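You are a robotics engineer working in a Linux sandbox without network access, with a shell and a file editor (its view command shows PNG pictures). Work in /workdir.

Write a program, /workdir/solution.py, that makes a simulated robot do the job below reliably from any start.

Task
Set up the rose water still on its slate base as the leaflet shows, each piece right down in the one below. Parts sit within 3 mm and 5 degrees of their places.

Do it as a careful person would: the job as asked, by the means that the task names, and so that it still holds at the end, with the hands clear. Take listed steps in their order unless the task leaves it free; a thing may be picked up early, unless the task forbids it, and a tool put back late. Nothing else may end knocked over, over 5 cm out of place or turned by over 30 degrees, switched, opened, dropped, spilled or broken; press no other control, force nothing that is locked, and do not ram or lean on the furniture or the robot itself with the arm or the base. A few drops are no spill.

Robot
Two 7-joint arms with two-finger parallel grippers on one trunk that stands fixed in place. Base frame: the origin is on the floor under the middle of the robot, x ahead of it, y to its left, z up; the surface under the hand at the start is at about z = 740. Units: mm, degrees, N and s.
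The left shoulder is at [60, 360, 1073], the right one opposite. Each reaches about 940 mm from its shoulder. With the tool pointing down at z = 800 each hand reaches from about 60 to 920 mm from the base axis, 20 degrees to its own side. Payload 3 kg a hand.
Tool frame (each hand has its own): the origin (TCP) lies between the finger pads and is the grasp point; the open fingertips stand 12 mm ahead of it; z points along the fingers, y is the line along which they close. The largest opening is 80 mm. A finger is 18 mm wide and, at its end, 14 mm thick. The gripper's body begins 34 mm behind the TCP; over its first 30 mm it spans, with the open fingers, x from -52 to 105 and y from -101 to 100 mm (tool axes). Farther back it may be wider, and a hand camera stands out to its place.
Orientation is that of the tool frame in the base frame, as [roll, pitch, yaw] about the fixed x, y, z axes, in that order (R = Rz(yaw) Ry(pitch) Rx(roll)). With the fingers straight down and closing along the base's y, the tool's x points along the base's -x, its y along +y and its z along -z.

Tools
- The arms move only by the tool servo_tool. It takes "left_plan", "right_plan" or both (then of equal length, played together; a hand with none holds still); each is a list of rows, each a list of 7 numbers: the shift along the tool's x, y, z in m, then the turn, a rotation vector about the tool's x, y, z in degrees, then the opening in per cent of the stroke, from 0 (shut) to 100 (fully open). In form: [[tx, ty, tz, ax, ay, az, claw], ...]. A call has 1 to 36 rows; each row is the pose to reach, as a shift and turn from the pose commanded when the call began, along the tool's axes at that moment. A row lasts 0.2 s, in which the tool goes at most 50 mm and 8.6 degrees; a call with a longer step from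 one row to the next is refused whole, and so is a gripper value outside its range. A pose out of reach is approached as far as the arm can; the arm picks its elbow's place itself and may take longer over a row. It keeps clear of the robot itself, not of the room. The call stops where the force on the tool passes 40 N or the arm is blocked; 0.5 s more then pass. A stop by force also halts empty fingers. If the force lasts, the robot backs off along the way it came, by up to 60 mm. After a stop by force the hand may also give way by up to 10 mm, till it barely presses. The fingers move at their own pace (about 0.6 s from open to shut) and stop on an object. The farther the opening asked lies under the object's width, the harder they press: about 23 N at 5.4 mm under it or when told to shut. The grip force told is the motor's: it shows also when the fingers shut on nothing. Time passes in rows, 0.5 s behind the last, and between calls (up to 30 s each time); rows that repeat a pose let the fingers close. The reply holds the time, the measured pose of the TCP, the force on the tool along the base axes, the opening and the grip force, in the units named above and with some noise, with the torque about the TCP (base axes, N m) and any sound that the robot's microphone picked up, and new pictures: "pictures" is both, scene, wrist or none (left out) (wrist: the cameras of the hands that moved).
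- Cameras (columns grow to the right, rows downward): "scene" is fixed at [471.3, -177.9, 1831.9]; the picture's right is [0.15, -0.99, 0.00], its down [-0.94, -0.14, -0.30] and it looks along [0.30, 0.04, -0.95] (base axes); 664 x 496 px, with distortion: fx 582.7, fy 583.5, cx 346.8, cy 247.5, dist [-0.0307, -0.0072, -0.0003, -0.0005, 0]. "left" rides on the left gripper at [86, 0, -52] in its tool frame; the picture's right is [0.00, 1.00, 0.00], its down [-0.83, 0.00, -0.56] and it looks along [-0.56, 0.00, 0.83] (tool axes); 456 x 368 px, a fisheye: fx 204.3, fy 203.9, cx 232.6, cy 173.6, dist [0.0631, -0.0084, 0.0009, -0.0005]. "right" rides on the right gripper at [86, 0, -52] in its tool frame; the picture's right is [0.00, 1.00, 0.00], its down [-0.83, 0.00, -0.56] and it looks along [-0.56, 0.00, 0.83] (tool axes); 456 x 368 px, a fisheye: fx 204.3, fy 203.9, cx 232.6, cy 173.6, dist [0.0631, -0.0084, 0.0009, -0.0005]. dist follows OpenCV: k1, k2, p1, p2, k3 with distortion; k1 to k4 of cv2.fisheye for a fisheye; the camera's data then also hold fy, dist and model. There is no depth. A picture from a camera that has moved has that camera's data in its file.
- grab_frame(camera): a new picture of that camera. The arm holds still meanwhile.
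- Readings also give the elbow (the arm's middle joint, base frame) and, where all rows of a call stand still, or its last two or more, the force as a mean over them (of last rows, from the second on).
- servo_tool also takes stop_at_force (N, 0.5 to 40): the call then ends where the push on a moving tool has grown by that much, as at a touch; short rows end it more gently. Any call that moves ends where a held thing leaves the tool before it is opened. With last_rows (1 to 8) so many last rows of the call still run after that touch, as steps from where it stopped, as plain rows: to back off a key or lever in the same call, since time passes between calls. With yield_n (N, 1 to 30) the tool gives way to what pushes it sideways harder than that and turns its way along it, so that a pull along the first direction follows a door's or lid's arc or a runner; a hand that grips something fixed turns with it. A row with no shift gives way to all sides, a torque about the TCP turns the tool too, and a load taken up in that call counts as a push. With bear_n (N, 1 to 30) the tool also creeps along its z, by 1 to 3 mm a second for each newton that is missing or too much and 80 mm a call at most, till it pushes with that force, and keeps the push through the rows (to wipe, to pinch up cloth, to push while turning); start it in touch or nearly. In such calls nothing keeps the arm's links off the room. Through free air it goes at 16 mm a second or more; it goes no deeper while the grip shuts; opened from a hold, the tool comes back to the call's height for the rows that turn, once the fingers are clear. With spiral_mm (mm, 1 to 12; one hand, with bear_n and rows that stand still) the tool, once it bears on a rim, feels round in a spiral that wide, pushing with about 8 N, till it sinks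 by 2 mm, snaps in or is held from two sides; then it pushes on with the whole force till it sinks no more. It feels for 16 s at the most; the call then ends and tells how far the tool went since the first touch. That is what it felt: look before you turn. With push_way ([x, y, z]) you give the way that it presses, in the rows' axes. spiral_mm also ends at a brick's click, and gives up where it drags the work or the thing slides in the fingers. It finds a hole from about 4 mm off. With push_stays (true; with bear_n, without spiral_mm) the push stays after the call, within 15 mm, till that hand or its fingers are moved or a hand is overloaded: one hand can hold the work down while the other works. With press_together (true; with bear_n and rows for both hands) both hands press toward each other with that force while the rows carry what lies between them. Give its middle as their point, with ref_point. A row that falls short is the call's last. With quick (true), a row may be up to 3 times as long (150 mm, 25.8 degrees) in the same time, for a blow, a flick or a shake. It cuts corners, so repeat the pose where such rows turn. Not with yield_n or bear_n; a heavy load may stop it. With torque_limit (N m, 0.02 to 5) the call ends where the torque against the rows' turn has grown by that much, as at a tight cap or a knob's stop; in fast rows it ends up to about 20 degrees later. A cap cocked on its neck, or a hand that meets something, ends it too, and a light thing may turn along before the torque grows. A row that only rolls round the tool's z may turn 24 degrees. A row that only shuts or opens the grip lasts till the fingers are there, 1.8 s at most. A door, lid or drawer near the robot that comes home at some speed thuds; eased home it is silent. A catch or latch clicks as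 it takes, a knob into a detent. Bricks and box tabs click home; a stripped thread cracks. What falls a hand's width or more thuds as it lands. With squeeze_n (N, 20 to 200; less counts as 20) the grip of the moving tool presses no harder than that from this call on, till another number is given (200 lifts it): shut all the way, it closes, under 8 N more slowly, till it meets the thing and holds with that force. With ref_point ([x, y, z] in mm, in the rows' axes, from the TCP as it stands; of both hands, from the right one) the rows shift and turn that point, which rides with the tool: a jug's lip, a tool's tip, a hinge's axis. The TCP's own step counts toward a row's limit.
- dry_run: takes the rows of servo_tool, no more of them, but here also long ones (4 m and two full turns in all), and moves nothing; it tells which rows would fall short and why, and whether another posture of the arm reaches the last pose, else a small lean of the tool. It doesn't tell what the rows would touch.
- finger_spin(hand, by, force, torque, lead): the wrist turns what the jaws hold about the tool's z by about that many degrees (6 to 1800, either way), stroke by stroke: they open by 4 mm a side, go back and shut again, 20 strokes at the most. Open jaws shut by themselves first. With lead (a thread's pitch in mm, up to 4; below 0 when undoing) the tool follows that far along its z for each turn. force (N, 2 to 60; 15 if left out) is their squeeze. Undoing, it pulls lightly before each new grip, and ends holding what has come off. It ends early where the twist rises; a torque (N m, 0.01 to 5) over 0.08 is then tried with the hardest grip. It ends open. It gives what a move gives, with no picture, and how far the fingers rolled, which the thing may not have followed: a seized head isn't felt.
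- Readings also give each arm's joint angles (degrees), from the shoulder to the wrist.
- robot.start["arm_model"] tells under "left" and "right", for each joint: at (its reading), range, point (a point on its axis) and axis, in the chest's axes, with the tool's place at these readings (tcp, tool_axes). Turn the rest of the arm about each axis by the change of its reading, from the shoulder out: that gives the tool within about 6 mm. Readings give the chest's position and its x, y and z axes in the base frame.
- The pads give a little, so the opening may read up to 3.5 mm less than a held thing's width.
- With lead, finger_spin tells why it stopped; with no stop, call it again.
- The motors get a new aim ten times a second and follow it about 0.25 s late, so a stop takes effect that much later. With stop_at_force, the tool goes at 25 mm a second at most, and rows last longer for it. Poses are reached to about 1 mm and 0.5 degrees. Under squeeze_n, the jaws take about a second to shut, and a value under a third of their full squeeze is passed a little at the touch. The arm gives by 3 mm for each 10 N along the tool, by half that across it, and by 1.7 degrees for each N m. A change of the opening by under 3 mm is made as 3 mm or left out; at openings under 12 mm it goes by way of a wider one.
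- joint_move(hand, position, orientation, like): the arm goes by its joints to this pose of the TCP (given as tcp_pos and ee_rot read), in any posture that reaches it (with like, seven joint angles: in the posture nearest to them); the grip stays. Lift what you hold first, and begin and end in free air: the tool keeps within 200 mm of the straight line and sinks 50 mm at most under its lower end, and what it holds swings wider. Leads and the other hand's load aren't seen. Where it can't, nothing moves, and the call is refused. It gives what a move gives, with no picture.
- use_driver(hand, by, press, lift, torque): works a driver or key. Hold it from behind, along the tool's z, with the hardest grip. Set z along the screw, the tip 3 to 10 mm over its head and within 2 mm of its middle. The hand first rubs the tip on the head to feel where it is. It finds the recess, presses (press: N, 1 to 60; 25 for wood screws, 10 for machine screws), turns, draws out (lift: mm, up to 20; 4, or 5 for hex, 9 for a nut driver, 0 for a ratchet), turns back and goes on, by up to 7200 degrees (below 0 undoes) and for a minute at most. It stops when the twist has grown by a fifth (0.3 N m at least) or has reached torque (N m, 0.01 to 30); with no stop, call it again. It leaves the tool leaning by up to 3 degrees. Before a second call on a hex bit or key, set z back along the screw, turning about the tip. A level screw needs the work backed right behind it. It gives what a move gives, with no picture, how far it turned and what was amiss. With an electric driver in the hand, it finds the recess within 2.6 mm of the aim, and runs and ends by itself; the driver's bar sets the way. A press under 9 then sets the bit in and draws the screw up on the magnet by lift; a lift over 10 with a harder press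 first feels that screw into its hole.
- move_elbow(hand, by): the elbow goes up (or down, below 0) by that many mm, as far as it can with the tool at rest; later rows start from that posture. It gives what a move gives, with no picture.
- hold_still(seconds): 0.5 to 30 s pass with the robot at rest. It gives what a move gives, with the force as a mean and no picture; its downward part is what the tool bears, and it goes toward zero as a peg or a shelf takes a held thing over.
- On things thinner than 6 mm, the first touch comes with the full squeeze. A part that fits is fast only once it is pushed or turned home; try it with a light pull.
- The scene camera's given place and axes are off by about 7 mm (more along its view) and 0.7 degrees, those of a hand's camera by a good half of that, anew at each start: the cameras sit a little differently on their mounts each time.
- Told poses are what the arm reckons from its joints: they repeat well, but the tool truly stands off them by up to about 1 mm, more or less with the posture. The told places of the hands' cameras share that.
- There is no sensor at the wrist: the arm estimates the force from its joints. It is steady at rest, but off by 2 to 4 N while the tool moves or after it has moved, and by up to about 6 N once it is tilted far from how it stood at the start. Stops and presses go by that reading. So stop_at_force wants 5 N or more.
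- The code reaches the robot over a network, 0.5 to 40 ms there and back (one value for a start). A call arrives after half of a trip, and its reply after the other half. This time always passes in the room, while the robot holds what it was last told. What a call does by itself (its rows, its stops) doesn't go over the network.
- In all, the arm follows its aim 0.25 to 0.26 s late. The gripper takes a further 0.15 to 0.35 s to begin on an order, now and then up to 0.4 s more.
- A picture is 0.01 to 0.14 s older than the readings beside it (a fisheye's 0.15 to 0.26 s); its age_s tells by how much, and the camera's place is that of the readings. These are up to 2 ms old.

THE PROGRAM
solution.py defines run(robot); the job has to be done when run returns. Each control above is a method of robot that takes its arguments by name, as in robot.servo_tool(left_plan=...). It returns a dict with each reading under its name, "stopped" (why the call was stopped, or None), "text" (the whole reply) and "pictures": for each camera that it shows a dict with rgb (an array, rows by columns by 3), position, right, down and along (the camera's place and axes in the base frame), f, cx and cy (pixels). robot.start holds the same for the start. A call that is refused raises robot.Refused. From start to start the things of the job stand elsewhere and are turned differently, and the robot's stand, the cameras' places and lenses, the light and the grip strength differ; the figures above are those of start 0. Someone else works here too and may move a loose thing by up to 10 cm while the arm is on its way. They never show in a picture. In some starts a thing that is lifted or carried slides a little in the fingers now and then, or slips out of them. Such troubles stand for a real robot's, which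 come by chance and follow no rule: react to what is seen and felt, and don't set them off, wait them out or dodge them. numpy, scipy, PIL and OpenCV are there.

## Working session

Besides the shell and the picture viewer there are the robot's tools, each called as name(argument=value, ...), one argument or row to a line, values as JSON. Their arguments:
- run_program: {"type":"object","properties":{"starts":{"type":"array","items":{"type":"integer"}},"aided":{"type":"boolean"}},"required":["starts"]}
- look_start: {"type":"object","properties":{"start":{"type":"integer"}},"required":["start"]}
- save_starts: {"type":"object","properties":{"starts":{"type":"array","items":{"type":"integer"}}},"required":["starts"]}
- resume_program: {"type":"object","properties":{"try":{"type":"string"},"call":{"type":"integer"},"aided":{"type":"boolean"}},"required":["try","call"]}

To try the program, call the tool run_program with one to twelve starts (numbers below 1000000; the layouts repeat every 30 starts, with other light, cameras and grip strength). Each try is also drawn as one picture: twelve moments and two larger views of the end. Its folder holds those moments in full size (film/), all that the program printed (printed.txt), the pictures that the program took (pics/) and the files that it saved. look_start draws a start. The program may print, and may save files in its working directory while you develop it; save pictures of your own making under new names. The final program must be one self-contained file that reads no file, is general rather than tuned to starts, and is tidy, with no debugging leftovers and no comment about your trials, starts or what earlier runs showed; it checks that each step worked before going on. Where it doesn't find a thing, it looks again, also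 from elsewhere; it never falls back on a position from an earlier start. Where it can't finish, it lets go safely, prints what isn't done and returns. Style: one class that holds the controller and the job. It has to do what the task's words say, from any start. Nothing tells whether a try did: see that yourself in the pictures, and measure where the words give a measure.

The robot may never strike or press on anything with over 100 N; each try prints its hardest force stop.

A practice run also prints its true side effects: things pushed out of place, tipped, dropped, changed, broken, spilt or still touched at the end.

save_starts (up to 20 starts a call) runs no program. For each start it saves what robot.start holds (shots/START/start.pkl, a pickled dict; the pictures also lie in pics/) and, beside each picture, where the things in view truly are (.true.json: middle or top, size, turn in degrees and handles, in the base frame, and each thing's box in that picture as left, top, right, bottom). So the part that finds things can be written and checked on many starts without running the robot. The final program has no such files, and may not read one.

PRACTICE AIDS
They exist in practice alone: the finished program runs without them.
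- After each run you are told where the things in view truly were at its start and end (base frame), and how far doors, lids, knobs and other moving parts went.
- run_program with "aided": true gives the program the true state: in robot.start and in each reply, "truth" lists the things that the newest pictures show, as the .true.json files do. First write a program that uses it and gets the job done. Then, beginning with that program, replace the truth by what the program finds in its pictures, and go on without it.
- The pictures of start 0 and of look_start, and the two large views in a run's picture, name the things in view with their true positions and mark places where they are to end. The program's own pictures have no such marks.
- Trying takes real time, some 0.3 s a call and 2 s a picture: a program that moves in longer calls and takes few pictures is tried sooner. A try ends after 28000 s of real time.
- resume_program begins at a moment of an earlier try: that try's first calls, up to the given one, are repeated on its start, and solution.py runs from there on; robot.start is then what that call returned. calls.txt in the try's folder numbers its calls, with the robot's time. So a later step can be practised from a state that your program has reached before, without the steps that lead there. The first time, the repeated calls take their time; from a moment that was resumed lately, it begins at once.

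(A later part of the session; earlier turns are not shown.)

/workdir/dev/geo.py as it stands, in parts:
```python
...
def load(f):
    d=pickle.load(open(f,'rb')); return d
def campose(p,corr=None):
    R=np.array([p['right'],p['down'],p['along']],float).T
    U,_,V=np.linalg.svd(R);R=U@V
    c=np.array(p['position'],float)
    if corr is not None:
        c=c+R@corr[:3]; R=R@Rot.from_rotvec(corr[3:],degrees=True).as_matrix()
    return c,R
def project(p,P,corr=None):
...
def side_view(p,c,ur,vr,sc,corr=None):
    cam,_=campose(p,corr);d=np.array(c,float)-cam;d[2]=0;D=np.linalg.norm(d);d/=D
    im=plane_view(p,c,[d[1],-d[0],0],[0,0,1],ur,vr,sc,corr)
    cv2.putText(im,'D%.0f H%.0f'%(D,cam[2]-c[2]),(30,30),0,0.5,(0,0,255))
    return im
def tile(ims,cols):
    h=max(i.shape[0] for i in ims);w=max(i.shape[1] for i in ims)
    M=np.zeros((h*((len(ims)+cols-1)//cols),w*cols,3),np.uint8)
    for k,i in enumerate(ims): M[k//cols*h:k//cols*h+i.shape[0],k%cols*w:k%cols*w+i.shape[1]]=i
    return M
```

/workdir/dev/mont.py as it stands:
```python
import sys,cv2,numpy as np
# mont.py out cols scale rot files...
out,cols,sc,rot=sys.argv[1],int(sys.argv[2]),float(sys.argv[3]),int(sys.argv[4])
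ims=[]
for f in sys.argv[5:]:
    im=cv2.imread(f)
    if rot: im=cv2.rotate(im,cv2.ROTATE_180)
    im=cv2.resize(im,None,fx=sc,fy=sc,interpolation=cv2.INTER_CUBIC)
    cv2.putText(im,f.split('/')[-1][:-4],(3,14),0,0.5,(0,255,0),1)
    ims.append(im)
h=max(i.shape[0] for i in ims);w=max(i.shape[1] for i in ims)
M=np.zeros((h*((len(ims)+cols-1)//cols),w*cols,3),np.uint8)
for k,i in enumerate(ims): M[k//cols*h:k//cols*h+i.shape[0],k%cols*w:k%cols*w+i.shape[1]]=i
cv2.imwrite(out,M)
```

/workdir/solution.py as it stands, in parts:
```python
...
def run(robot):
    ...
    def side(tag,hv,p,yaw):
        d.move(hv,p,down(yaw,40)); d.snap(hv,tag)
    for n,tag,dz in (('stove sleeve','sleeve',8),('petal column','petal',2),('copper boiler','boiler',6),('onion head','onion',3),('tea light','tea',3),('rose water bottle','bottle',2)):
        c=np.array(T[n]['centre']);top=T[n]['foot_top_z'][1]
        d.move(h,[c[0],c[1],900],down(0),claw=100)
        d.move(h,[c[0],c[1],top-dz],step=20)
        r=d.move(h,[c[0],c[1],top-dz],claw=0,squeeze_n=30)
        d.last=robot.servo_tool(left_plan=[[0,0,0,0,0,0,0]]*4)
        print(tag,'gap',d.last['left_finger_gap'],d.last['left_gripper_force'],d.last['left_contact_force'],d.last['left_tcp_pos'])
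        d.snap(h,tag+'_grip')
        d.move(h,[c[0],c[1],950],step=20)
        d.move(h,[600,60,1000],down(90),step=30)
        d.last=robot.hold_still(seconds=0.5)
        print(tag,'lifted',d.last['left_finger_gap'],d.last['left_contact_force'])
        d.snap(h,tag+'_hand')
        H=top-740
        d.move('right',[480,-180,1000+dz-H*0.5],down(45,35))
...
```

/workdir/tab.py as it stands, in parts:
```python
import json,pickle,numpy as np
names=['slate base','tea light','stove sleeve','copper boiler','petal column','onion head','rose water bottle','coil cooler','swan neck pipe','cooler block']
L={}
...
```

```bash
cd /workdir; ls runs; cat runs/*_start9/printed.txt | head -60
```

```text
002_start1
004_start3
005_start4
006_start9
short left [np.float64(799.9414100327969), np.float64(-5.7784834550135855), 825] 32.19831250541924
stopped stopped in row 8 (left hand): the force on the tool passed its limit at 54 N (the readings are from after the stop); the commanded pose is now the measured one
short left [np.float64(622.0), np.float64(133.0), 777.0] 26.157408128482476
short left [np.float64(622.0), np.float64(133.0), 777.0] 9.502105029939377
sleeve gap 58.3 20.4 [-1.8, -2.3, 13.4] [623.4, 129.7, 785.8]
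short left [np.float64(622.0), np.float64(133.0), 950] 7.668115805072288
sleeve lifted 57.6 [-0.9, 0.9, -0.3]
[{'name': 'stove sleeve', 'centre': [600.0, 57.0, 976.0], 'size': [58.0, 58.0, 45.0], 'yaw': -8.0, 'tilt': 1, 'foot_top_z': [953.0, 999.0]}]
short left [np.float64(622.0), np.float64(133.0), 777.5] 7.7440299586197625
stopped stopped in row 2 (left hand): the force on the tool passed its limit at 40 N (the readings are from after the stop); the commanded pose is now the measured one
short left [np.float64(622.0), np.float64(133.0), 777.5] 6.4899922958351715
stopped stopped in row 7 (left hand): the force on the tool passed its limit at 89 N (the readings are from after the stop); the commanded pose is now the measured one
short left [np.float64(630.0), np.float64(209.0), 794.0] 13.916177636118308
petal gap 0.0 16.5 [-0.5, -0.5, -0.3] [629.9, 209.2, 793.9]
petal lifted 0.0 [-1.2, -0.7, 0.9]
[{'name': 'petal column', 'centre': [618.0, 205.0, 769.0], 'size': [59.0, 59.0, 56.0], 'yaw': -113.0, 'tilt': 90, 'foot_top_z': [735.0, 803.0]}]
stopped stopped in row 12 (left hand): the force on the tool passed its limit at 44 N (the readings are from after the stop); the commanded pose is now the measured one
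short left [np.float64(630.0), np.float64(209.0), 794.5] 16.18085288234212
stopped stopped in row 2 (left hand): the force on the tool passed its limit at 44 N (the readings are from after the stop); the commanded pose is now the measured one
short left [np.float64(630.0), np.float64(209.0), 794.5] 15.92011306492515
short left [np.float64(630.0), np.float64(209.0), 794.5] 11.423659658795815
short left [np.float64(630.0), np.float64(209.0), 900] 9.230384607371416
boiler gap 58.3 21.1 [-1.7, 0.7, 0.4] [641.3, 380.6, 826.3]
boiler lifted 58.3 [-0.3, 1.9, -2.9]
[{'name': 'copper boiler', 'centre': [600.0, 61.0, 960.0], 'size': [92.0, 90.0, 92.0], 'yaw': -166.0, 'tilt': 0, 'foot_top_z': [913.0, 1006.0]}]
onion gap 16.2 21.0 [0.8, 0.7, 2.3] [732.7, 246.9, 798.4]
onion lifted 16.2 [-0.5, 1.6, -0.9]
[{'name': 'onion head', 'centre': [600.0, 59.0, 971.0], 'size': [59.0, 59.0, 60.0], 'yaw': -15.0, 'tilt': 0, 'foot_top_z': [941.0, 1002.0]}]
tea gap 36.4 20.8 [-0.1, 1.0, 1.9] [666.8, 21.2, 753.6]
stopped stopped in row 4 (left hand): the held thing left the tool; the commanded pose is now the measured one
short left [600, 60, 1000] 68.26602375999352
tea lifted 0.0 [-0.4, 0.7, 0.2]
[{'name': 'tea light', 'centre': [662.0, 28.0, 748.0], 'size': [38.0, 38.0, 16.0], 'yaw': -65.0, 'tilt': 0, 'foot_top_z': [740.0, 756.0]}]
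short left [np.float64(667.0), np.float64(21.0), 753.5] 14.551288602732017
stopped stopped in row 2 (left hand): the force on the tool passed its limit at 56 N (the readings are from after the stop); the commanded pose is now the measured one
short left [np.float64(667.0), np.float64(21.0), 753.5] 15.289865924853668
stopped stopped in row 2 (left hand): the force on the tool passed its limit at 40 N (the readings are from after the stop); the commanded pose is now the measured one
short left [np.float64(667.0), np.float64(21.0), 753.5] 15.140343457134637
bottle gap 0.0 13.4 [-0.7, 0.5, 1.2] [575.2, -36.0, 822.9]
bottle lifted 0.0 [-1.6, 0.0, 0.5]
[{'name': 'rose water bottle', 'centre': [631.0, -108.0, 783.0], 'size': [54.0, 54.0, 85.0], 'yaw': -145.0, 'tilt': 0, 'foot_top_z': [740.0, 825.0]}]
short right [np.float64(811.0), np.float64(-1.3782217350892978), 825] 39.186449051834714
```

```bash
cd /workdir; R=runs/006_start9; python3 dev/mont.py pics/m.png 4 1.05 1 $R/{sleeve,boiler,onion}_{grip,hand,far}.png $R/tea_{grip,2}.png $R/petal_{0,1,far}.png $R/bottle_{0,1}.png; python3 - <<'E'
import pickle,glob,os
R='runs/006_start9/'
fs=sorted(glob.glob(R+'*.pkl'),key=os.path.getmtime)
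rows=[]
for f in fs:
    d=pickle.load(open(f,'rb'))
    rows.append((d['read']['time_s'],os.path.basename(f),[(t['name'][:9],t['centre'],t['tilt']) for t in d['truth'] if t['name'] in('rose water bottle','petal column')]))
for r in sorted(rows): print(*r)
E
```

```text
6.4 sleeve_0.pkl [('petal col', [630.0, 209.0, 768.0], 0), ('rose wate', [575.0, -36.0, 782.0], 0)]
11.4 sleeve_1.pkl [('petal col', [630.0, 209.0, 768.0], 0), ('rose wate', [575.0, -36.0, 782.0], 0)]
18.1 sleeve_2.pkl [('petal col', [630.0, 209.0, 768.0], 0), ('rose wate', [575.0, -36.0, 782.0], 0)]
23.8 petal_0.pkl [('petal col', [630.0, 209.0, 768.0], 0), ('rose wate', [575.0, -36.0, 782.0], 0)]
28.7 petal_1.pkl [('petal col', [630.0, 209.0, 768.0], 0), ('rose wate', [575.0, -36.0, 782.0], 0)]
35.4 petal_2.pkl [('petal col', [630.0, 209.0, 768.0], 0), ('rose wate', [575.0, -36.0, 782.0], 0)]
41.1 boiler_0.pkl [('petal col', [630.0, 209.0, 768.0], 0), ('rose wate', [575.0, -36.0, 782.0], 0)]
45.8 boiler_1.pkl [('petal col', [630.0, 209.0, 768.0], 0), ('rose wate', [575.0, -36.0, 782.0], 0)]
52.4 boiler_2.pkl [('petal col', [630.0, 209.0, 768.0], 0), ('rose wate', [575.0, -36.0, 782.0], 0)]
58.0 onion_0.pkl [('petal col', [630.0, 209.0, 768.0], 0), ('rose wate', [575.0, -36.0, 782.0], 0)]
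62.8 onion_1.pkl [('petal col', [630.0, 209.0, 768.0], 0), ('rose wate', [575.0, -36.0, 782.0], 0)]
69.5 onion_2.pkl [('petal col', [630.0, 209.0, 768.0], 0), ('rose wate', [575.0, -36.0, 782.0], 0)]
75.4 tea_0.pkl [('petal col', [630.0, 209.0, 768.0], 0), ('rose wate', [575.0, -36.0, 782.0], 0)]
80.2 tea_1.pkl [('petal col', [630.0, 209.0, 768.0], 0), ('rose wate', [575.0, -36.0, 782.0], 0)]
86.9 tea_2.pkl [('petal col', [630.0, 209.0, 768.0], 0), ('rose wate', [575.0, -36.0, 782.0], 0)]
92.5 bottle_0.pkl [('petal col', [630.0, 209.0, 768.0], 0), ('rose wate', [631.0, -108.0, 783.0], 0)]
97.1 bottle_1.pkl [('petal col', [630.0, 209.0, 768.0], 0), ('rose wate', [631.0, -108.0, 783.0], 0)]
103.7 bottle_2.pkl [('petal col', [630.0, 209.0, 768.0], 0), ('rose wate', [631.0, -108.0, 783.0], 0)]
109.4 small_0.pkl [('petal col', [630.0, 209.0, 768.0], 0), ('rose wate', [631.0, -108.0, 783.0], 0)]
114.4 small_1.pkl [('petal col', [630.0, 209.0, 768.0], 0), ('rose wate', [631.0, -108.0, 783.0], 0)]
121.6 small_2.pkl [('petal col', [630.0, 209.0, 768.0], 0), ('rose wate', [631.0, -108.0, 783.0], 0)]
130.3 sleeve_grip.pkl [('petal col', [641.0, 208.0, 773.0], 13), ('rose wate', [631.0, -108.0, 783.0], 0)]
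137.0 sleeve_hand.pkl [('petal col', [642.0, 213.0, 768.0], 0), ('rose wate', [631.0, -108.0, 783.0], 0)]
141.2 sleeve_far.pkl [('petal col', [642.0, 213.0, 768.0], 0), ('rose wate', [631.0, -108.0, 783.0], 0)]
158.2 petal_grip.pkl [('petal col', [603.0, 227.0, 774.0], 66), ('rose wate', [631.0, -108.0, 783.0], 0)]
164.7 petal_hand.pkl [('petal col', [618.0, 205.0, 769.0], 90), ('rose wate', [631.0, -108.0, 783.0], 0)]
167.2 petal_far.pkl [('petal col', [618.0, 205.0, 769.0], 90), ('rose wate', [631.0, -108.0, 783.0], 0)]
185.5 boiler_grip.pkl [('petal col', [634.0, 237.0, 770.0], 90), ('rose wate', [631.0, -108.0, 783.0], 0)]
192.5 boiler_hand.pkl [('petal col', [634.0, 237.0, 770.0], 90), ('rose wate', [631.0, -108.0, 783.0], 0)]
195.5 boiler_far.pkl [('petal col', [634.0, 237.0, 770.0], 90), ('rose wate', [631.0, -108.0, 783.0], 0)]
213.0 onion_grip.pkl [('petal col', [634.0, 237.0, 770.0], 90), ('rose wate', [631.0, -108.0, 783.0], 0)]
219.7 onion_hand.pkl [('petal col', [634.0, 237.0, 770.0], 90), ('rose wate', [631.0, -108.0, 783.0], 0)]
222.3 onion_far.pkl [('petal col', [634.0, 237.0, 770.0], 90), ('rose wate', [631.0, -108.0, 783.0], 0)]
241.3 tea_grip.pkl [('petal col', [634.0, 237.0, 770.0], 90), ('rose wate', [631.0, -108.0, 783.0], 0)]
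246.3 tea_hand.pkl [('petal col', [634.0, 237.0, 770.0], 90), ('rose wate', [631.0, -108.0, 783.0], 0)]
249.6 tea_far.pkl [('petal col', [634.0, 237.0, 770.0], 90), ('rose wate', [631.0, -108.0, 783.0], 0)]
265.7 bottle_grip.pkl [('petal col', [634.0, 237.0, 770.0], 90), ('rose wate', [631.0, -108.0, 783.0], 0)]
272.0 bottle_hand.pkl [('petal col', [634.0, 237.0, 770.0], 90), ('rose wate', [631.0, -108.0, 783.0], 0)]
274.8 bottle_far.pkl [('petal col', [634.0, 237.0, 770.0], 90), ('rose wate', [631.0, -108.0, 783.0], 0)]
292.6 pipe_0.pkl [('petal col', [634.0, 237.0, 770.0], 90), ('rose wate', [631.0, -108.0, 783.0], 0)]
296.9 pipe1_0.pkl [('petal col', [634.0, 237.0, 770.0], 90), ('rose wate', [631.0, -108.0, 783.0], 0)]
301.9 pipe1_1.pkl [('petal col', [634.0, 237.0, 770.0], 90), ('rose wate', [631.0, -108.0, 783.0], 0)]
309.6 pipe1_2.pkl [('petal col', [634.0, 237.0, 770.0], 90), ('rose wate', [631.0, -108.0, 783.0], 0)]
316.1 large_0.pkl [('petal col', [634.0, 237.0, 770.0], 90), ('rose wate', [631.0, -108.0, 783.0], 0)]
321.0 large_1.pkl [('petal col', [634.0, 237.0, 770.0], 90), ('rose wate', [631.0, -108.0, 783.0], 0)]
```

View /workdir/pics/m.png

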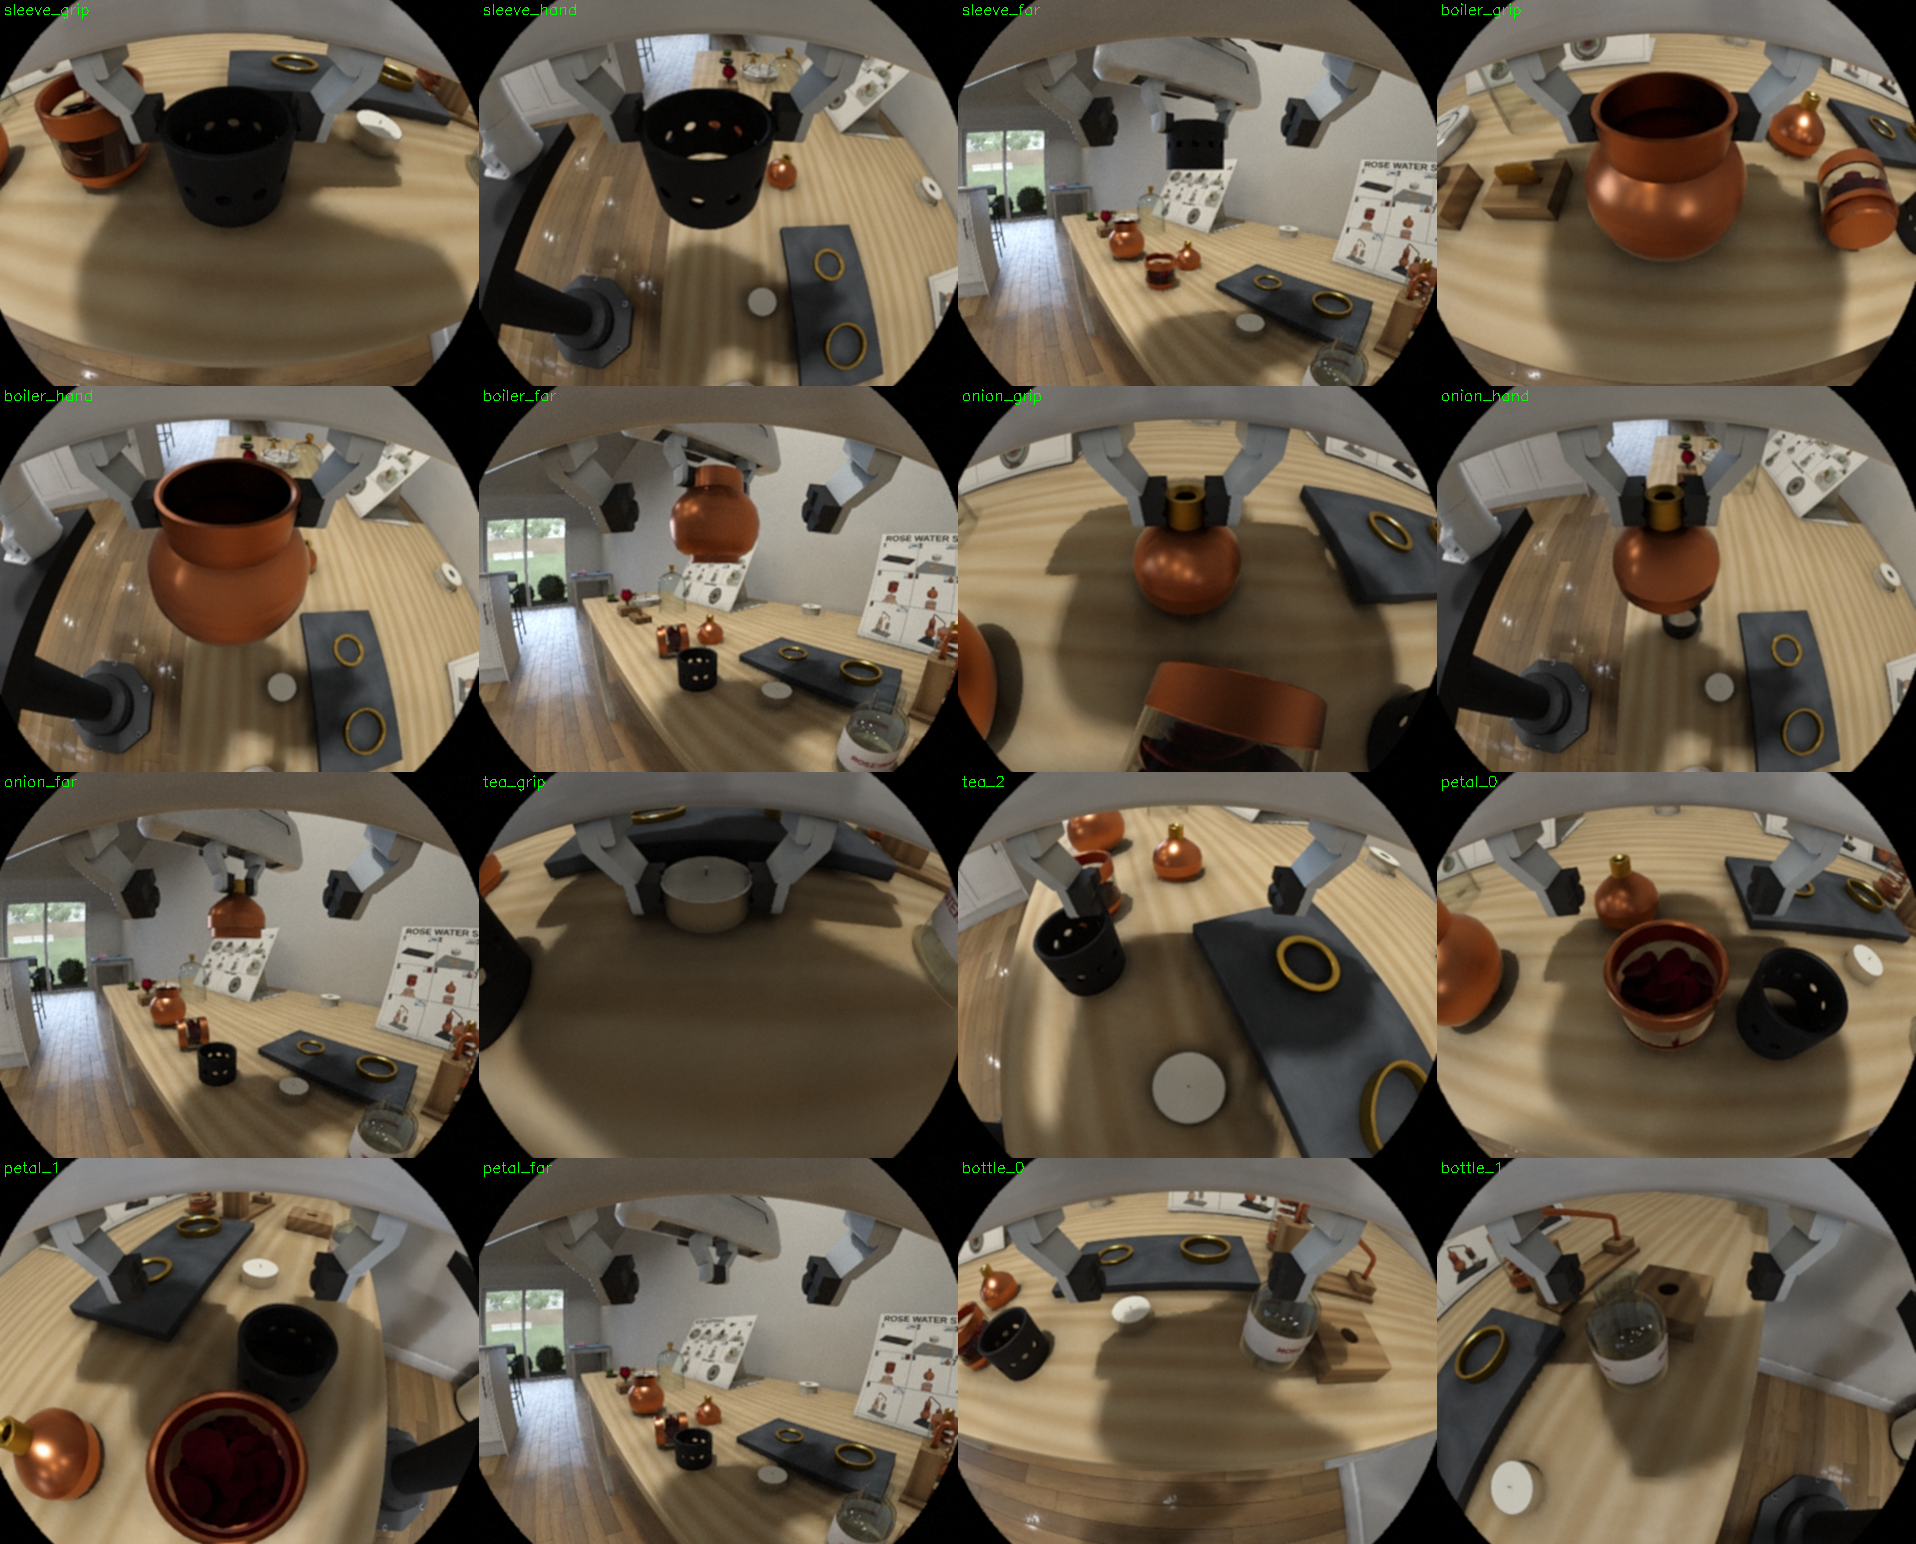

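```bash
cd /workdir/dev; cat > fit.py <<'E'
from geo import *
import itertools
M={
'tea':dict(rims=[(19,0),(19,14.5)],walls=[[(19,0),(19,14.5)]],solid=[[(0,0),(19,0),(19,14.5),(0,14.5)]]),
'sleeve':dict(rims=[(29,0),(29,45),(26,45),(26,0)],walls=[[(29,0),(29,45)]],solid=[[(26,0),(29,0),(29,45),(26,45)]]),
'boiler':dict(rims=[(25,0),(29.5,92),(26.5,92),(29.5,72)],walls=[[(29.5,72),(29.5,92)],[(33,8),(40,17),(44,28),(45,39),(43.5,50),(39,61),(31,71)]],solid=[[(0,0),(25,0),(25,6),(30,6),(33,8),(40,17),(44,28),(45,39),(43.5,50),(39,61),(29.5,72),(29.5,92),(26.5,92),(26.5,10),(0,10)]]),
'cooler':dict(rims=[(9,0),(27,14),(27,22),(27,85),(27,93),(8.3,105),(5.3,105),(8.3,93)],walls=[[(9,0),(9,14)],[(27,14),(27,22)],[(27,85),(27,93)],[(8.3,93),(8.3,105)]],solid=[[(0,0),(9,0),(9,14),(27,14),(27,22),(0,22)],[(0,85),(27,85),(27,93),(8.3,93),(8.3,105),(5.3,105),(5.3,93),(0,93)]]),
'small':dict(rims=[(25,4),(20,4)],walls=[],solid=[[(20,0),(25,0),(25,4),(20,4)]]),
'large':dict(rims=[(32,10),(28,10),(32,0),(28,0)],walls=[],solid=[[(28,0),(32,0),(32,10),(28,10)]]),
}
def mask_of(m):
    k=np.zeros((4*130,4*60),np.uint8)
    for p in m['solid']: cv2.fillPoly(k,[np.int32(np.round(np.array(p)*4))],1)
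    k=cv2.erode(np.hstack([k[:,:4],k]),np.ones((5,5),np.uint8),borderValue=0)[:,4:]
    return k>0
def hidden(m,P,eye):
    if 'mask' not in m: m['mask']=mask_of(m)
    d=eye-P;L=np.linalg.norm(d,axis=1,keepdims=True);d=d/L
    t=np.concatenate([np.arange(1,12,0.75),np.arange(12,260,1.5)])
    Q=P[:,None]+d[:,None]*t[:,None]
    r=np.rint(np.hypot(Q[...,0],Q[...,1])*4).astype(int);z=np.rint(Q[...,2]*4).astype(int)
    ok=(r<240)&(z>=0)&(z<520)&(t<L)
    return (m['mask'][np.clip(z,0,519),np.minimum(r,239)]&ok).any(1)
def edges(m,eye,step=2.5):
    az=np.arctan2(eye[1],eye[0]);D=np.hypot(eye[0],eye[1]);Ps=[];Ts=[];I=[];N=[]
    for i,(r,z) in enumerate(m['rims']):
        a=az+np.linspace(0,2*np.pi,max(16,int(2*np.pi*r/step)),endpoint=False)
        Ps.append(np.c_[r*np.cos(a),r*np.sin(a),z+0*a]);Ts.append(np.c_[-np.sin(a),np.cos(a),0*a]);I+=[('rim',i,r,z)]*len(a)
    for i,w in enumerate(m['walls']):
        w=np.array(w,float)
        for j,(a,b) in enumerate(zip(w[:-1],w[1:])):
            L=np.linalg.norm(b-a);n=max(1,int(L/step));q=a+(b-a)*((np.arange(n)+.5)/n)[:,None]
            nr,nz=(b-a)[1]/L,-(b-a)[0]/L
            c=(q[:,0]-nz*(eye[2]-q[:,1])/nr)/D;ok=np.abs(c)<1;q=q[ok]
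            for s in(-1,1):
                f=az+s*np.arccos(c[ok]);P=np.c_[q[:,0]*np.cos(f),q[:,0]*np.sin(f),q[:,1]]
                Ps.append(P);T=np.cross(np.c_[nr*np.cos(f),nr*np.sin(f),nz+0*f],P-eye);Ts.append(T/np.linalg.norm(T,axis=1,keepdims=True));I+=[('wall',i,j,*((a+b)/2),nr,nz)]*len(f)
    P=np.vstack(Ps);T=np.vstack(Ts);ok=~hidden(m,P,eye)
    return P[ok],T[ok],[i for i,o in zip(I,ok) if o]
def hand_hidden(p,P,gap,corr):
    c0,R0=campose(p);Mt=np.array([[0,1,0],[-0.8274,0,-0.5616],[-0.5616,0,0.8274]]).T
    Rt=R0@Mt.T;pt=c0-Rt@np.array([86,0,-52.])
    eye=(campose(p,corr)[0]-pt)@Rt;Q=(P-pt)@Rt;d=Q-eye
    bad=(d[:,2]/np.maximum(-d[:,0],1e-6)<0.36)
    for x in(-11,0,11):
        t=(x-eye[0])/np.minimum(d[:,0],-1e-6);X=eye+d*t[:,None]
        y=np.abs(X[:,1])-gap/2
        bad|=(t<1.02)&(X[:,2]<14)&(y>-2)&(y<np.interp(X[:,2],[-25,0],[30,17]))
    return bad
def measure(p,uv,n,w):
    if 'sm' not in p: p['sm']=cv2.GaussianBlur(p['rgb'].astype(np.float32),(0,0),0.7)
    s=np.arange(-w-1,w+1.01,0.5);t=np.c_[-n[:,1],n[:,0]]
    prof=0
    for k in(-1,0,1):
        q=(uv[:,None]+s[:,None]*n[:,None]+k*t[:,None]).astype(np.float32)
        prof=prof+cv2.remap(p['sm'],q[...,0],q[...,1],cv2.INTER_CUBIC,borderMode=cv2.BORDER_REPLICATE)/3
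    g=np.linalg.norm(prof[:,2:]-prof[:,:-2],axis=2);s=s[1:-1]
    a,b,c=g[:,:-2],g[:,1:-1],g[:,2:];s=s[1:-1]
    sc=np.where((b>=a)&(b>c),b/(b+10)*np.exp(-0.5*(s/(0.6*w))**2),0);k=sc.argmax(1);i=np.arange(len(k))
    a,b,c=a[i,k],b[i,k],c[i,k]
    off=s[k]+0.25*(a-c)/np.minimum(a-2*b+c,-1e-6)
    wt=np.where(sc[i,k]>0,b*b/(b*b+8**2),0)
    return np.where(wt>0,off,0),wt
def observe(v,o,objs,corr,w):
    p=v['pic'];m=M[o['m']];eye=campose(p,corr)[0]
    P,T,I=edges(m,eye-o['p']);P=P+o['p']
    ok=~hand_hidden(p,P,v['read'].get(v.get('h','left')+'_finger_gap',80),corr)
    for q in objs:
        if q is not o and q['m'] in M and np.linalg.norm(q['p']-o['p'])<200: ok&=~hidden(M[q['m']],P-q['p'],eye-q['p'])
    uv=project(p,P,corr);t=project(p,P+0.2*T,corr)-uv;t/=np.linalg.norm(t,axis=1,keepdims=True)+1e-9;n=np.c_[t[:,1],-t[:,0]]
    ok&=(uv[:,0]>4)&(uv[:,0]<451)&(uv[:,1]>4)&(uv[:,1]<363)&(np.hypot(uv[:,0]-p['cx'],uv[:,1]-p['cy'])<225)
    P,uv,n=P[ok],uv[ok],n[ok];I=[i for i,k in zip(I,ok) if k]
    if len(P)<5: return None
    off,wt=measure(p,uv,n,w)
    return P,uv,n,off,wt,I
def bundle(views,objs,corr,ws=(8,8,5,5,3,3,2,2,2),maxd=260,zs=0.2):
    for w in ws:
        A=[];b=[];W=[];rec=[]
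        for v in views:
            for j,o in enumerate(objs):
                if o['m'] not in M or o.get('skip') or np.linalg.norm(o['p']-v['pic']['position'])>maxd: continue
                r=observe(v,o,objs,corr,w)
                if r is None: continue
                P,uv,n,off,wt,I=r;J=np.zeros((len(P),6+3*len(objs)))
                f=lambda P2,c:((project(v['pic'],P2,c)-uv)*n).sum(1)/0.01
                for k in range(6): J[:,k]=f(P,corr+0.01*np.eye(6)[k])
                for k in range(3): J[:,6+3*j+k]=f(P+0.01*np.eye(3)[k],corr)
                rad=P-o['p'];rad[:,2]=0;rad/=np.linalg.norm(rad,axis=1,keepdims=True)
                rec.append((o['m'],I,off,wt,f(P+0.01*rad,corr),J[:,8+3*j]))
                A.append(J);b.append(off);W.append(wt)
        A=np.vstack(A);b=np.concatenate(b);W=np.concatenate(W);x=np.zeros(A.shape[1])
        pri=np.r_[[1/25]*3,[4]*3,[1/1.,1/1.,1/zs**2]*len(objs)]*25
        x0=np.r_[corr,np.concatenate([o['p']-o['p0'] for o in objs])]
        for it in range(5):
            ww=W/(1+((b-A@x)/(0.3*w))**2)
            x=np.linalg.solve(A.T@(A*ww[:,None])+np.diag(pri),A.T@(ww*b)-pri*x0)
        corr=corr+x[:6]
        for j,o in enumerate(objs): o['p']=o['p']+x[6+3*j:9+3*j]
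    print('corr',corr,'mad',np.median(np.abs(b[W>0.5])))
    return corr,rec
def shape_report(rec):
    D={}
    for m,I,off,wt,jr,jz in rec:
        for i,*r in zip(I,off,wt,jr,jz): D.setdefault((m,i),[]).append(r)
    for (m,i),r in sorted(D.items()):
        off,wt,jr,jz=np.array(r).T
        A=np.c_[jr,jz] if i[0]=='rim' else (jr*i[-2]+jz*i[-1])[:,None]
        x=np.zeros(A.shape[1])
        for it in range(8):
            ww=wt/(1+((off-A@x)/0.5)**2);x=np.linalg.solve(A.T@(A*ww[:,None])+1*np.eye(len(x)),A.T@(ww*off))
        print(m,i[0],np.array(i[2:4] if i[0]=='rim' else i[3:5]),'->',x,'n',len(off),'w %.2f'%ww.mean())
def overlay(v,objs,corr,sc=3,o=None,size=70):
    p=v['pic'];im=cv2.resize((255*(p['rgb'][:,:,::-1]/255.)**0.7).astype(np.uint8),None,fx=sc,fy=sc,interpolation=cv2.INTER_CUBIC)
    for q in objs:
        if q['m'] not in M: continue
        r=observe(v,q,objs,corr,2)
        if r is None: continue
        for u in r[1]: cv2.circle(im,tuple(np.int32(np.round((u+.5)*sc-.5))),1,(0,255,0),-1)
    if o is not None:
        u=np.int32(project(p,o,corr)*sc);s=size*sc
        im=cv2.copyMakeBorder(im,s,s,s,s,0)[u[1]:u[1]+2*s,u[0]:u[0]+2*s]
    return cv2.rotate(im,cv2.ROTATE_180)
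NAMES={'tea light':'tea','stove sleeve':'sleeve','copper boiler':'boiler','petal column':'petal','onion head':'onion','rose water bottle':'bottle','coil cooler':'cooler'}
def objects(truth):
    O=[]
    for t in truth:
        c=np.array([*t['centre'][:2],t['foot_top_z'][0]])
        if t['name'] in NAMES: O.append(dict(m=NAMES[t['name']],p=c))
        if t['name']=='slate base':
            a=np.radians(t['yaw']);u=np.array([np.cos(a),np.sin(a),0])
            O+=[dict(m='small',p=c-50*u+[0,0,18]),dict(m='large',p=c+72*u+[0,0,18])]
    for o in O:o['p0']=o['p'].copy()
    return O
E
cat > a2.py <<'E'
from fit import *
R='../runs/006_start9/'
V={f'{t}_{k}':load(R+f'{t}_{k}.pkl') for t in('sleeve','petal','boiler','onion','tea','small') for k in range(3)}
Mt=np.array([[0,1,0],[-0.8274,0,-0.5616],[-0.5616,0,0.8274]]).T
for n,v in V.items():
    r=v['read'];Rt=Rot.from_euler('xyz',r['left_ee_rot'],degrees=True).as_matrix();c,Rc=campose(v['pic'])
    print(n,Rt.T@(c-r['left_tcp_pos']),Rot.from_matrix(Rt.T@Rc@Mt.T).as_rotvec(degrees=True))
O=objects(V['sleeve_0']['truth'])
for o in O:o['skip']=o['m'] not in('sleeve','tea','boiler')
corr,rec=bundle(list(V.values()),O,np.zeros(6),ws=(12,12,8,8,5,5,3,3,2,2))
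for o in O:print(o['m'],o['p']-o['p0'])
shape_report(rec)
P={o['m']:o['p'] for o in O}
pickle.dump(corr,open('c9.pkl','wb'))
cv2.imwrite('../pics/m.png',tile([overlay(V[n],O,corr,3,P[n[:-2]]+[0,0,{'boiler':60,'sleeve':25}.get(n[:-2],5)],80) for n in('sleeve_0','sleeve_1','boiler_0','tea_0','small_0','small_1')],3))
E
python3 a2.py
```

```text
sleeve_0 [ 86.3  -0.7 -52.1] [ 0.01 -0.   -0.  ]
sleeve_1 [ 85.91   0.03 -52.3 ] [ 0.02 -0.11  0.05]
sleeve_2 [ 87.01  -0.49 -51.9 ] [-0.03  0.02 -0.01]
petal_0 [ 86.42  -0.75 -51.9 ] [ 0.01 -0.06 -0.06]
petal_1 [ 85.81  -0.06 -51.95] [ 0.06 -0.08 -0.02]
petal_2 [ 86.96  -0.02 -51.95] [ 0.01 -0.07  0.03]
boiler_0 [ 86.29  -0.95 -51.95] [ 0.03 -0.04  0.02]
boiler_1 [ 85.62  -0.01 -51.85] [ 0.02 -0.1  -0.03]
boiler_2 [ 87.04  -0.06 -52.25] [ 0.02 -0.04  0.01]
onion_0 [ 86.32  -0.81 -52.1 ] [ 0.03 -0.02  0.  ]
onion_1 [ 85.89  -0.15 -52.1 ] [ 0.04 -0.05 -0.06]
onion_2 [ 87.15   0.09 -51.95] [ 0.02 -0.06 -0.02]
tea_0 [ 86.1   -0.86 -52.1 ] [ 0.   -0.07 -0.04]
tea_1 [ 85.69   0.05 -51.8 ] [ 0.06 -0.12 -0.01]
tea_2 [ 86.92  -0.12 -52.15] [ 0.03 -0.06  0.01]
small_0 [ 86.09  -0.84 -51.95] [-0.01 -0.01  0.03]
small_1 [ 85.69  -0.17 -52.15] [ 0.01 -0.03 -0.05]
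small_2 [ 87.01  -0.29 -51.75] [ 0.   -0.04  0.04]
corr [-2.74  3.24  5.74  0.24  0.08  0.14] mad 0.6421254277229309
small [0. 0. 0.]
large [0. 0. 0.]
tea [-0.02 -1.4   0.06]
sleeve [-0.33 -0.11 -0.04]
boiler [-0.15 -0.03 -0.02]
petal [0. 0. 0.]
onion [0. 0. 0.]
bottle [0. 0. 0.]
cooler [0. 0. 0.]
boiler rim [25  0] -> [-0.46  0.63] n 45 w 0.21
boiler rim [29.5 92. ] -> [ 0.06 -0.09] n 211 w 0.39
boiler rim [26.5 92. ] -> [-0.72  0.31] n 197 w 0.54
boiler rim [29.5 72. ] -> [0.33 0.52] n 98 w 0.46
boiler wall [29.5 82. ] -> [-0.23] n 23 w 0.49
boiler wall [36.5 12.5] -> [0.5] n 29 w 0.42
boiler wall [42.  22.5] -> [0.34] n 22 w 0.49
boiler wall [44.5 33.5] -> [0.33] n 24 w 0.52
boiler wall [44.25 44.5 ] -> [0.58] n 22 w 0.57
boiler wall [41.25 55.5 ] -> [0.35] n 20 w 0.35
boiler wall [35. 66.] -> [-0.05] n 13 w 0.66
sleeve rim [29  0] -> [0.15 0.66] n 248 w 0.41
sleeve rim [29 45] -> [-0.13 -0.3 ] n 542 w 0.40
sleeve rim [26 45] -> [-0.08 -0.18] n 487 w 0.18
sleeve rim [26  0] -> [0.12 0.92] n 222 w 0.09
sleeve wall [29.  22.5] -> [-0.02] n 238 w 0.47
tea rim [19  0] -> [-0.25 -0.31] n 153 w 0.32
tea rim [19.  14.5] -> [-0.11  1.27] n 376 w 0.56
tea wall [19.    7.25] -> [-0.41] n 61 w 0.36
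```

View /workdir/pics/m.png

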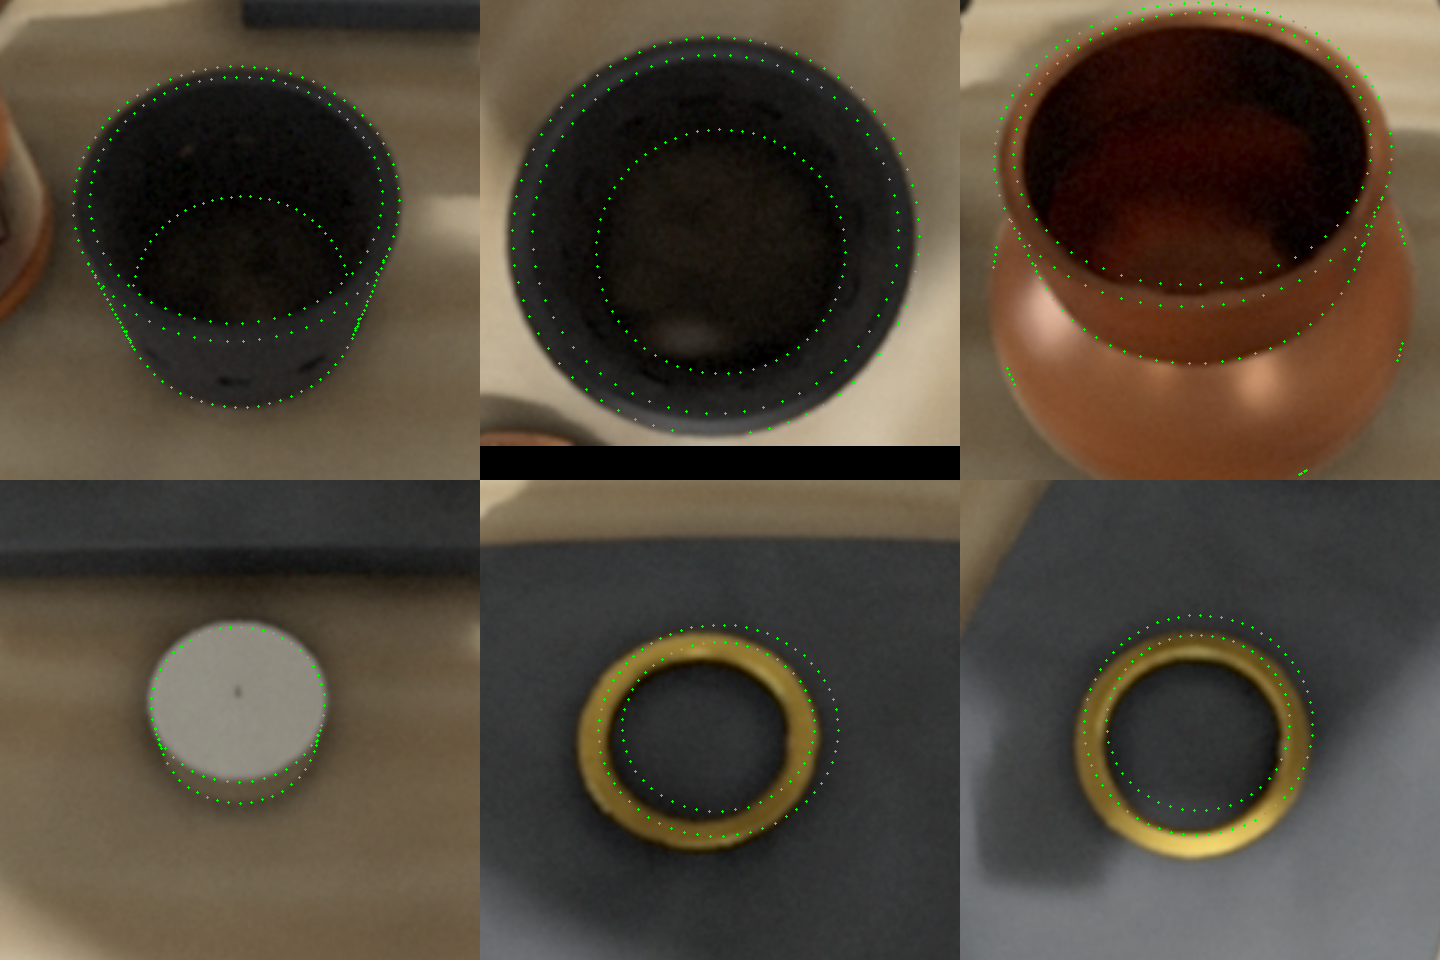

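```bash
cd /workdir/dev; sed -i "s/14\.5/16/g; s/(26\.5,92)/(26,92)/g; s/(26\.5,10)/(26,10)/; s/c-50\*u+\[0,0,18\]/c-55*u+[0,0,16]/; s/c+72\*u+\[0,0,18\]/c+67*u+[0,0,16]/; s/(32,10),(28,10)/(32,12),(28,12)/g" fit.py; cat > a2.py <<'E'
from fit import *
import copy
R='../runs/006_start9/'
Mt=np.array([[0,1,0],[-0.8274,0,-0.5616],[-0.5616,0,0.8274]]).T
for mode in (0,1,2):
    V={f'{t}_{k}':load(R+f'{t}_{k}.pkl') for t in('sleeve','petal','boiler','onion','tea','small') for k in range(3)}
    for n,v in V.items():
        r=v['read'];Rt=Rot.from_euler('xyz',r['left_ee_rot'],degrees=True).as_matrix();c,Rc=campose(v['pic'])
        if mode>=1: v['pic']['position']=r['left_tcp_pos']+Rc@Mt.T@np.array([86,0,-52.])
        if mode==2: v['pic']['right'],v['pic']['down'],v['pic']['along']=(Rt@Mt).T
    O=objects(V['sleeve_0']['truth'])
    for o in O:o['skip']=o['m'] not in('sleeve','tea','boiler','small')
    corr,rec=bundle(list(V.values()),O,np.zeros(6),ws=(12,12,8,8,5,5,3,3,2,2),zs=1)
    for o in O:print(o['m'],o['p']-o['p0'],end=' ')
    print()
    if mode==2: break
    for n,v in V.items():
        if n[:-2] in('sleeve','tea','small','boiler'):
            O2=copy.deepcopy(O)
            for o in O2:o['skip']=o['m']!=n[:-2];o['p0']=o['p'].copy()
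            o=[o for o in O2 if not o['skip']][0]
            for w in(5,3,2,2):
                P,uv,nn,off,wt,I=observe(v,o,O2,corr,w)
                J=np.stack([((project(v['pic'],P+e*.01,corr)-uv)*nn).sum(1)/.01 for e in np.eye(3)],1);x=np.zeros(3)
                for it in range(5):
                    ww=wt/(1+((off-J@x)/(.3*w))**2);x=np.linalg.solve(J.T@(J*ww[:,None]),J.T@(ww*off))
                o['p']=o['p']+x
            print('  ',n,o['p']-o['p0'],'%.2f'%np.median(np.abs(off[wt>.5])))
E
python3 a2.py
```

```text
corr [-2.71  3.16  5.92  0.19  0.03  0.08] mad 0.5255624689161777
small [-0.52 -0.81  0.37] large [0. 0. 0.] tea [ 0.07 -1.22  0.13] sleeve [-0.26 -0.25 -0.31] boiler [-0.01 -0.04 -0.08] petal [0. 0. 0.] onion [0. 0. 0.] bottle [0. 0. 0.] cooler [0. 0. 0.] 
   sleeve_0 [-0.17 -0.39 -0.33] 0.16
   sleeve_1 [0.48 0.49 0.71] 0.20
   sleeve_2 [ 0.29  0.76 -0.06] 0.11
   boiler_0 [-0.04 -0.42 -1.63] 0.38
   boiler_1 [ 0.08 -0.05  0.18] 0.23
   boiler_2 [-0.08  0.12 -0.34] 0.20
   tea_0 [ 0.19 -0.21  0.22] 0.16
   tea_1 [-0.48 -0.71  0.11] 0.12
   tea_2 [-0.08 -0.38 -1.18] 0.06
   small_0 [-1.04  0.02 -0.22] 0.41
   small_1 [0.19 0.38 1.21] 0.54
   small_2 [-0.21 -0.45  0.48] 0.71
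corr [-2.48  3.02  5.76  0.2  -0.06  0.09] mad 0.5216018203645945
small [-0.56 -0.27  0.36] large [0. 0. 0.] tea [-0.05 -0.65  0.11] sleeve [-0.3   0.36 -0.24] boiler [-0.05  0.59 -0.1 ] petal [0. 0. 0.] onion [0. 0. 0.] bottle [0. 0. 0.] cooler [0. 0. 0.] 
   sleeve_0 [-0.06 -0.25 -0.46] 0.16
   sleeve_1 [0.53 0.33 0.22] 0.21
   sleeve_2 [0.08 1.1  0.04] 0.11
   boiler_0 [ 0.04  0.01 -1.59] 0.38
   boiler_1 [-0.01  0.01  0.25] 0.24
   boiler_2 [ 0.02  0.31 -0.57] 0.21
   tea_0 [0.13 0.04 0.02] 0.16
   tea_1 [-0.52 -0.63  0.21] 0.11
   tea_2 [ 0.01 -0.26 -1.2 ] 0.06
   small_0 [-1.13  0.4  -0.13] 0.40
   small_1 [0.18 0.42 1.03] 0.54
   small_2 [-0.31 -0.08  0.68] 0.74
corr [-2.47  3.08  5.77  0.15 -0.07  0.08] mad 0.5184509130194783
small [-0.55 -0.26  0.38] large [0. 0. 0.] tea [-0.07 -0.66  0.08] sleeve [-0.26  0.31 -0.25] boiler [-0.05  0.62 -0.09] petal [0. 0. 0.] onion [0. 0. 0.] bottle [0. 0. 0.] cooler [0. 0. 0.] 
```

```bash
cd /workdir/dev; cat > a3.py <<'E'
from fit import *
R='../runs/006_start9/';R4='../runs/005_start4/'
c9=np.array([-2.6,3.1,5.85,0.2,0,0.08])
V={f'{t}_{k}':load(R4+f'{t}_{k}.pkl') for t in('sleeve','cooler','boiler','bottle') for k in('top','obl','side')}
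V['slate_top']=load(R4+'slate_top.pkl');V['slate_obl']=load(R4+'slate_obl.pkl')
O=objects(V['sleeve_top']['truth'])
for o in O:o['skip']=o['m'] not in('sleeve','boiler','small')
c4,rec=bundle(list(V.values()),O,np.array([6,2,0,0,0,0.]),ws=(12,12,8,8,5,5,3,3,2,2))
for o in O:o['skip']=False
c4,rec=bundle(list(V.values()),O,c4,ws=(3,3,2,2,2),maxd=300)
for o in O:print(o['m'],o['p']-o['p0'],end=' ')
print();shape_report(rec)
pickle.dump((c4,c9),open('corr.pkl','wb'))
ims=[side_view(load(R4+'sleeve_side.pkl')['pic'],(777,318,740),(-40,40),(-10,70),6,c4),
side_view(load(R4+'sleeve_obl.pkl')['pic'],(777,318,740),(-40,40),(-10,70),6,c4),
side_view(load(R+'onion_far.pkl')['pic'],(600,59.5,941.5),(-40,40),(-10,70),6),
side_view(load(R+'boiler_grip.pkl')['pic'],(732,247,740),(-40,40),(-10,70),6,c9),
side_view(load(R+'sleeve_0.pkl')['pic'],(630,209,740),(-40,40),(-20,80),6,c9),
side_view(load(R+'sleeve_far.pkl')['pic'],(642,213,740),(-40,40),(-20,80),6),
side_view(load(R4+'bottle_side.pkl')['pic'],(590,41,740),(-40,40),(-10,90),6,c4),
side_view(load(R+'boiler_far.pkl')['pic'],(600,60.5,914),(-50,30),(-10,90),6),
]
cv2.imwrite('../pics/m.png',tile(ims,4))
E
python3 a3.py
```

```text
corr [ 4.46  3.42  1.69 -0.28  0.27 -0.37] mad 0.4973722274880856
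corr [ 4.59  3.44  1.14 -0.24  0.16 -0.51] mad 0.5706678852438927
small [ 0.26 -0.01  0.03] large [ 0.47  1.38 -0.05] tea [-0.04 -0.2  -0.01] sleeve [-0.59 -0.28  0.07] boiler [-0.25 -0.45  0.01] petal [0. 0. 0.] onion [0. 0. 0.] bottle [0. 0. 0.] cooler [-0.37 -0.61 -0.02] 
boiler rim [25  0] -> [-0.74  0.23] n 106 w 0.36
boiler rim [29.5 92. ] -> [-0.08 -0.08] n 388 w 0.48
boiler rim [26 92] -> [ 0.36 -0.35] n 300 w 0.39
boiler rim [29.5 72. ] -> [-0.28  0.08] n 225 w 0.40
boiler wall [29.5 82. ] -> [-0.25] n 90 w 0.46
boiler wall [36.5 12.5] -> [0.15] n 36 w 0.56
boiler wall [42.  22.5] -> [0.23] n 46 w 0.45
boiler wall [44.5 33.5] -> [0.43] n 50 w 0.54
boiler wall [44.25 44.5 ] -> [0.51] n 50 w 0.49
boiler wall [41.25 55.5 ] -> [0.45] n 44 w 0.62
boiler wall [35. 66.] -> [0.1] n 35 w 0.66
cooler rim [9 0] -> [-0.63  0.44] n 59 w 0.15
cooler rim [27 14] -> [-0.59  0.35] n 384 w 0.27
cooler rim [27 22] -> [0.1  0.99] n 684 w 0.30
cooler rim [27 85] -> [-0.01 -0.42] n 266 w 0.45
cooler rim [27 93] -> [-0.08 -1.3 ] n 391 w 0.52
cooler rim [  8.3 105. ] -> [0.15 0.09] n 127 w 0.45
cooler rim [  5.3 105. ] -> [0.58 0.33] n 96 w 0.34
cooler rim [ 8.3 93. ] -> [ 0.03 -0.53] n 64 w 0.32
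cooler wall [9. 7.] -> [-0.25] n 20 w 0.21
cooler wall [27. 18.] -> [-0.23] n 69 w 0.39
cooler wall [27. 89.] -> [-0.06] n 34 w 0.63
cooler wall [ 8.3 99. ] -> [0.1] n 55 w 0.33
large rim [32 12] -> [-0.2  -0.43] n 706 w 0.48
large rim [28 12] -> [-0.67 -0.85] n 621 w 0.44
large rim [32  0] -> [-1.01 -0.07] n 351 w 0.40
large rim [28  0] -> [ 0.14 -0.44] n 249 w 0.43
sleeve rim [29  0] -> [-0.21  0.35] n 389 w 0.61
sleeve rim [29 45] -> [-0.03 -0.09] n 839 w 0.50
sleeve rim [26 45] -> [-0.22  0.04] n 762 w 0.41
sleeve rim [26  0] -> [-0.02  1.04] n 202 w 0.33
sleeve wall [29.  22.5] -> [-0.08] n 391 w 0.59
small rim [25  4] -> [0.18 0.59] n 519 w 0.46
small rim [20  4] -> [-0.2   0.12] n 417 w 0.47
tea rim [19  0] -> [-0.2  -0.05] n 50 w 0.43
tea rim [19 16] -> [-0.28 -0.4 ] n 80 w 0.80
tea wall [19.  8.] -> [-0.42] n 19 w 0.29
```

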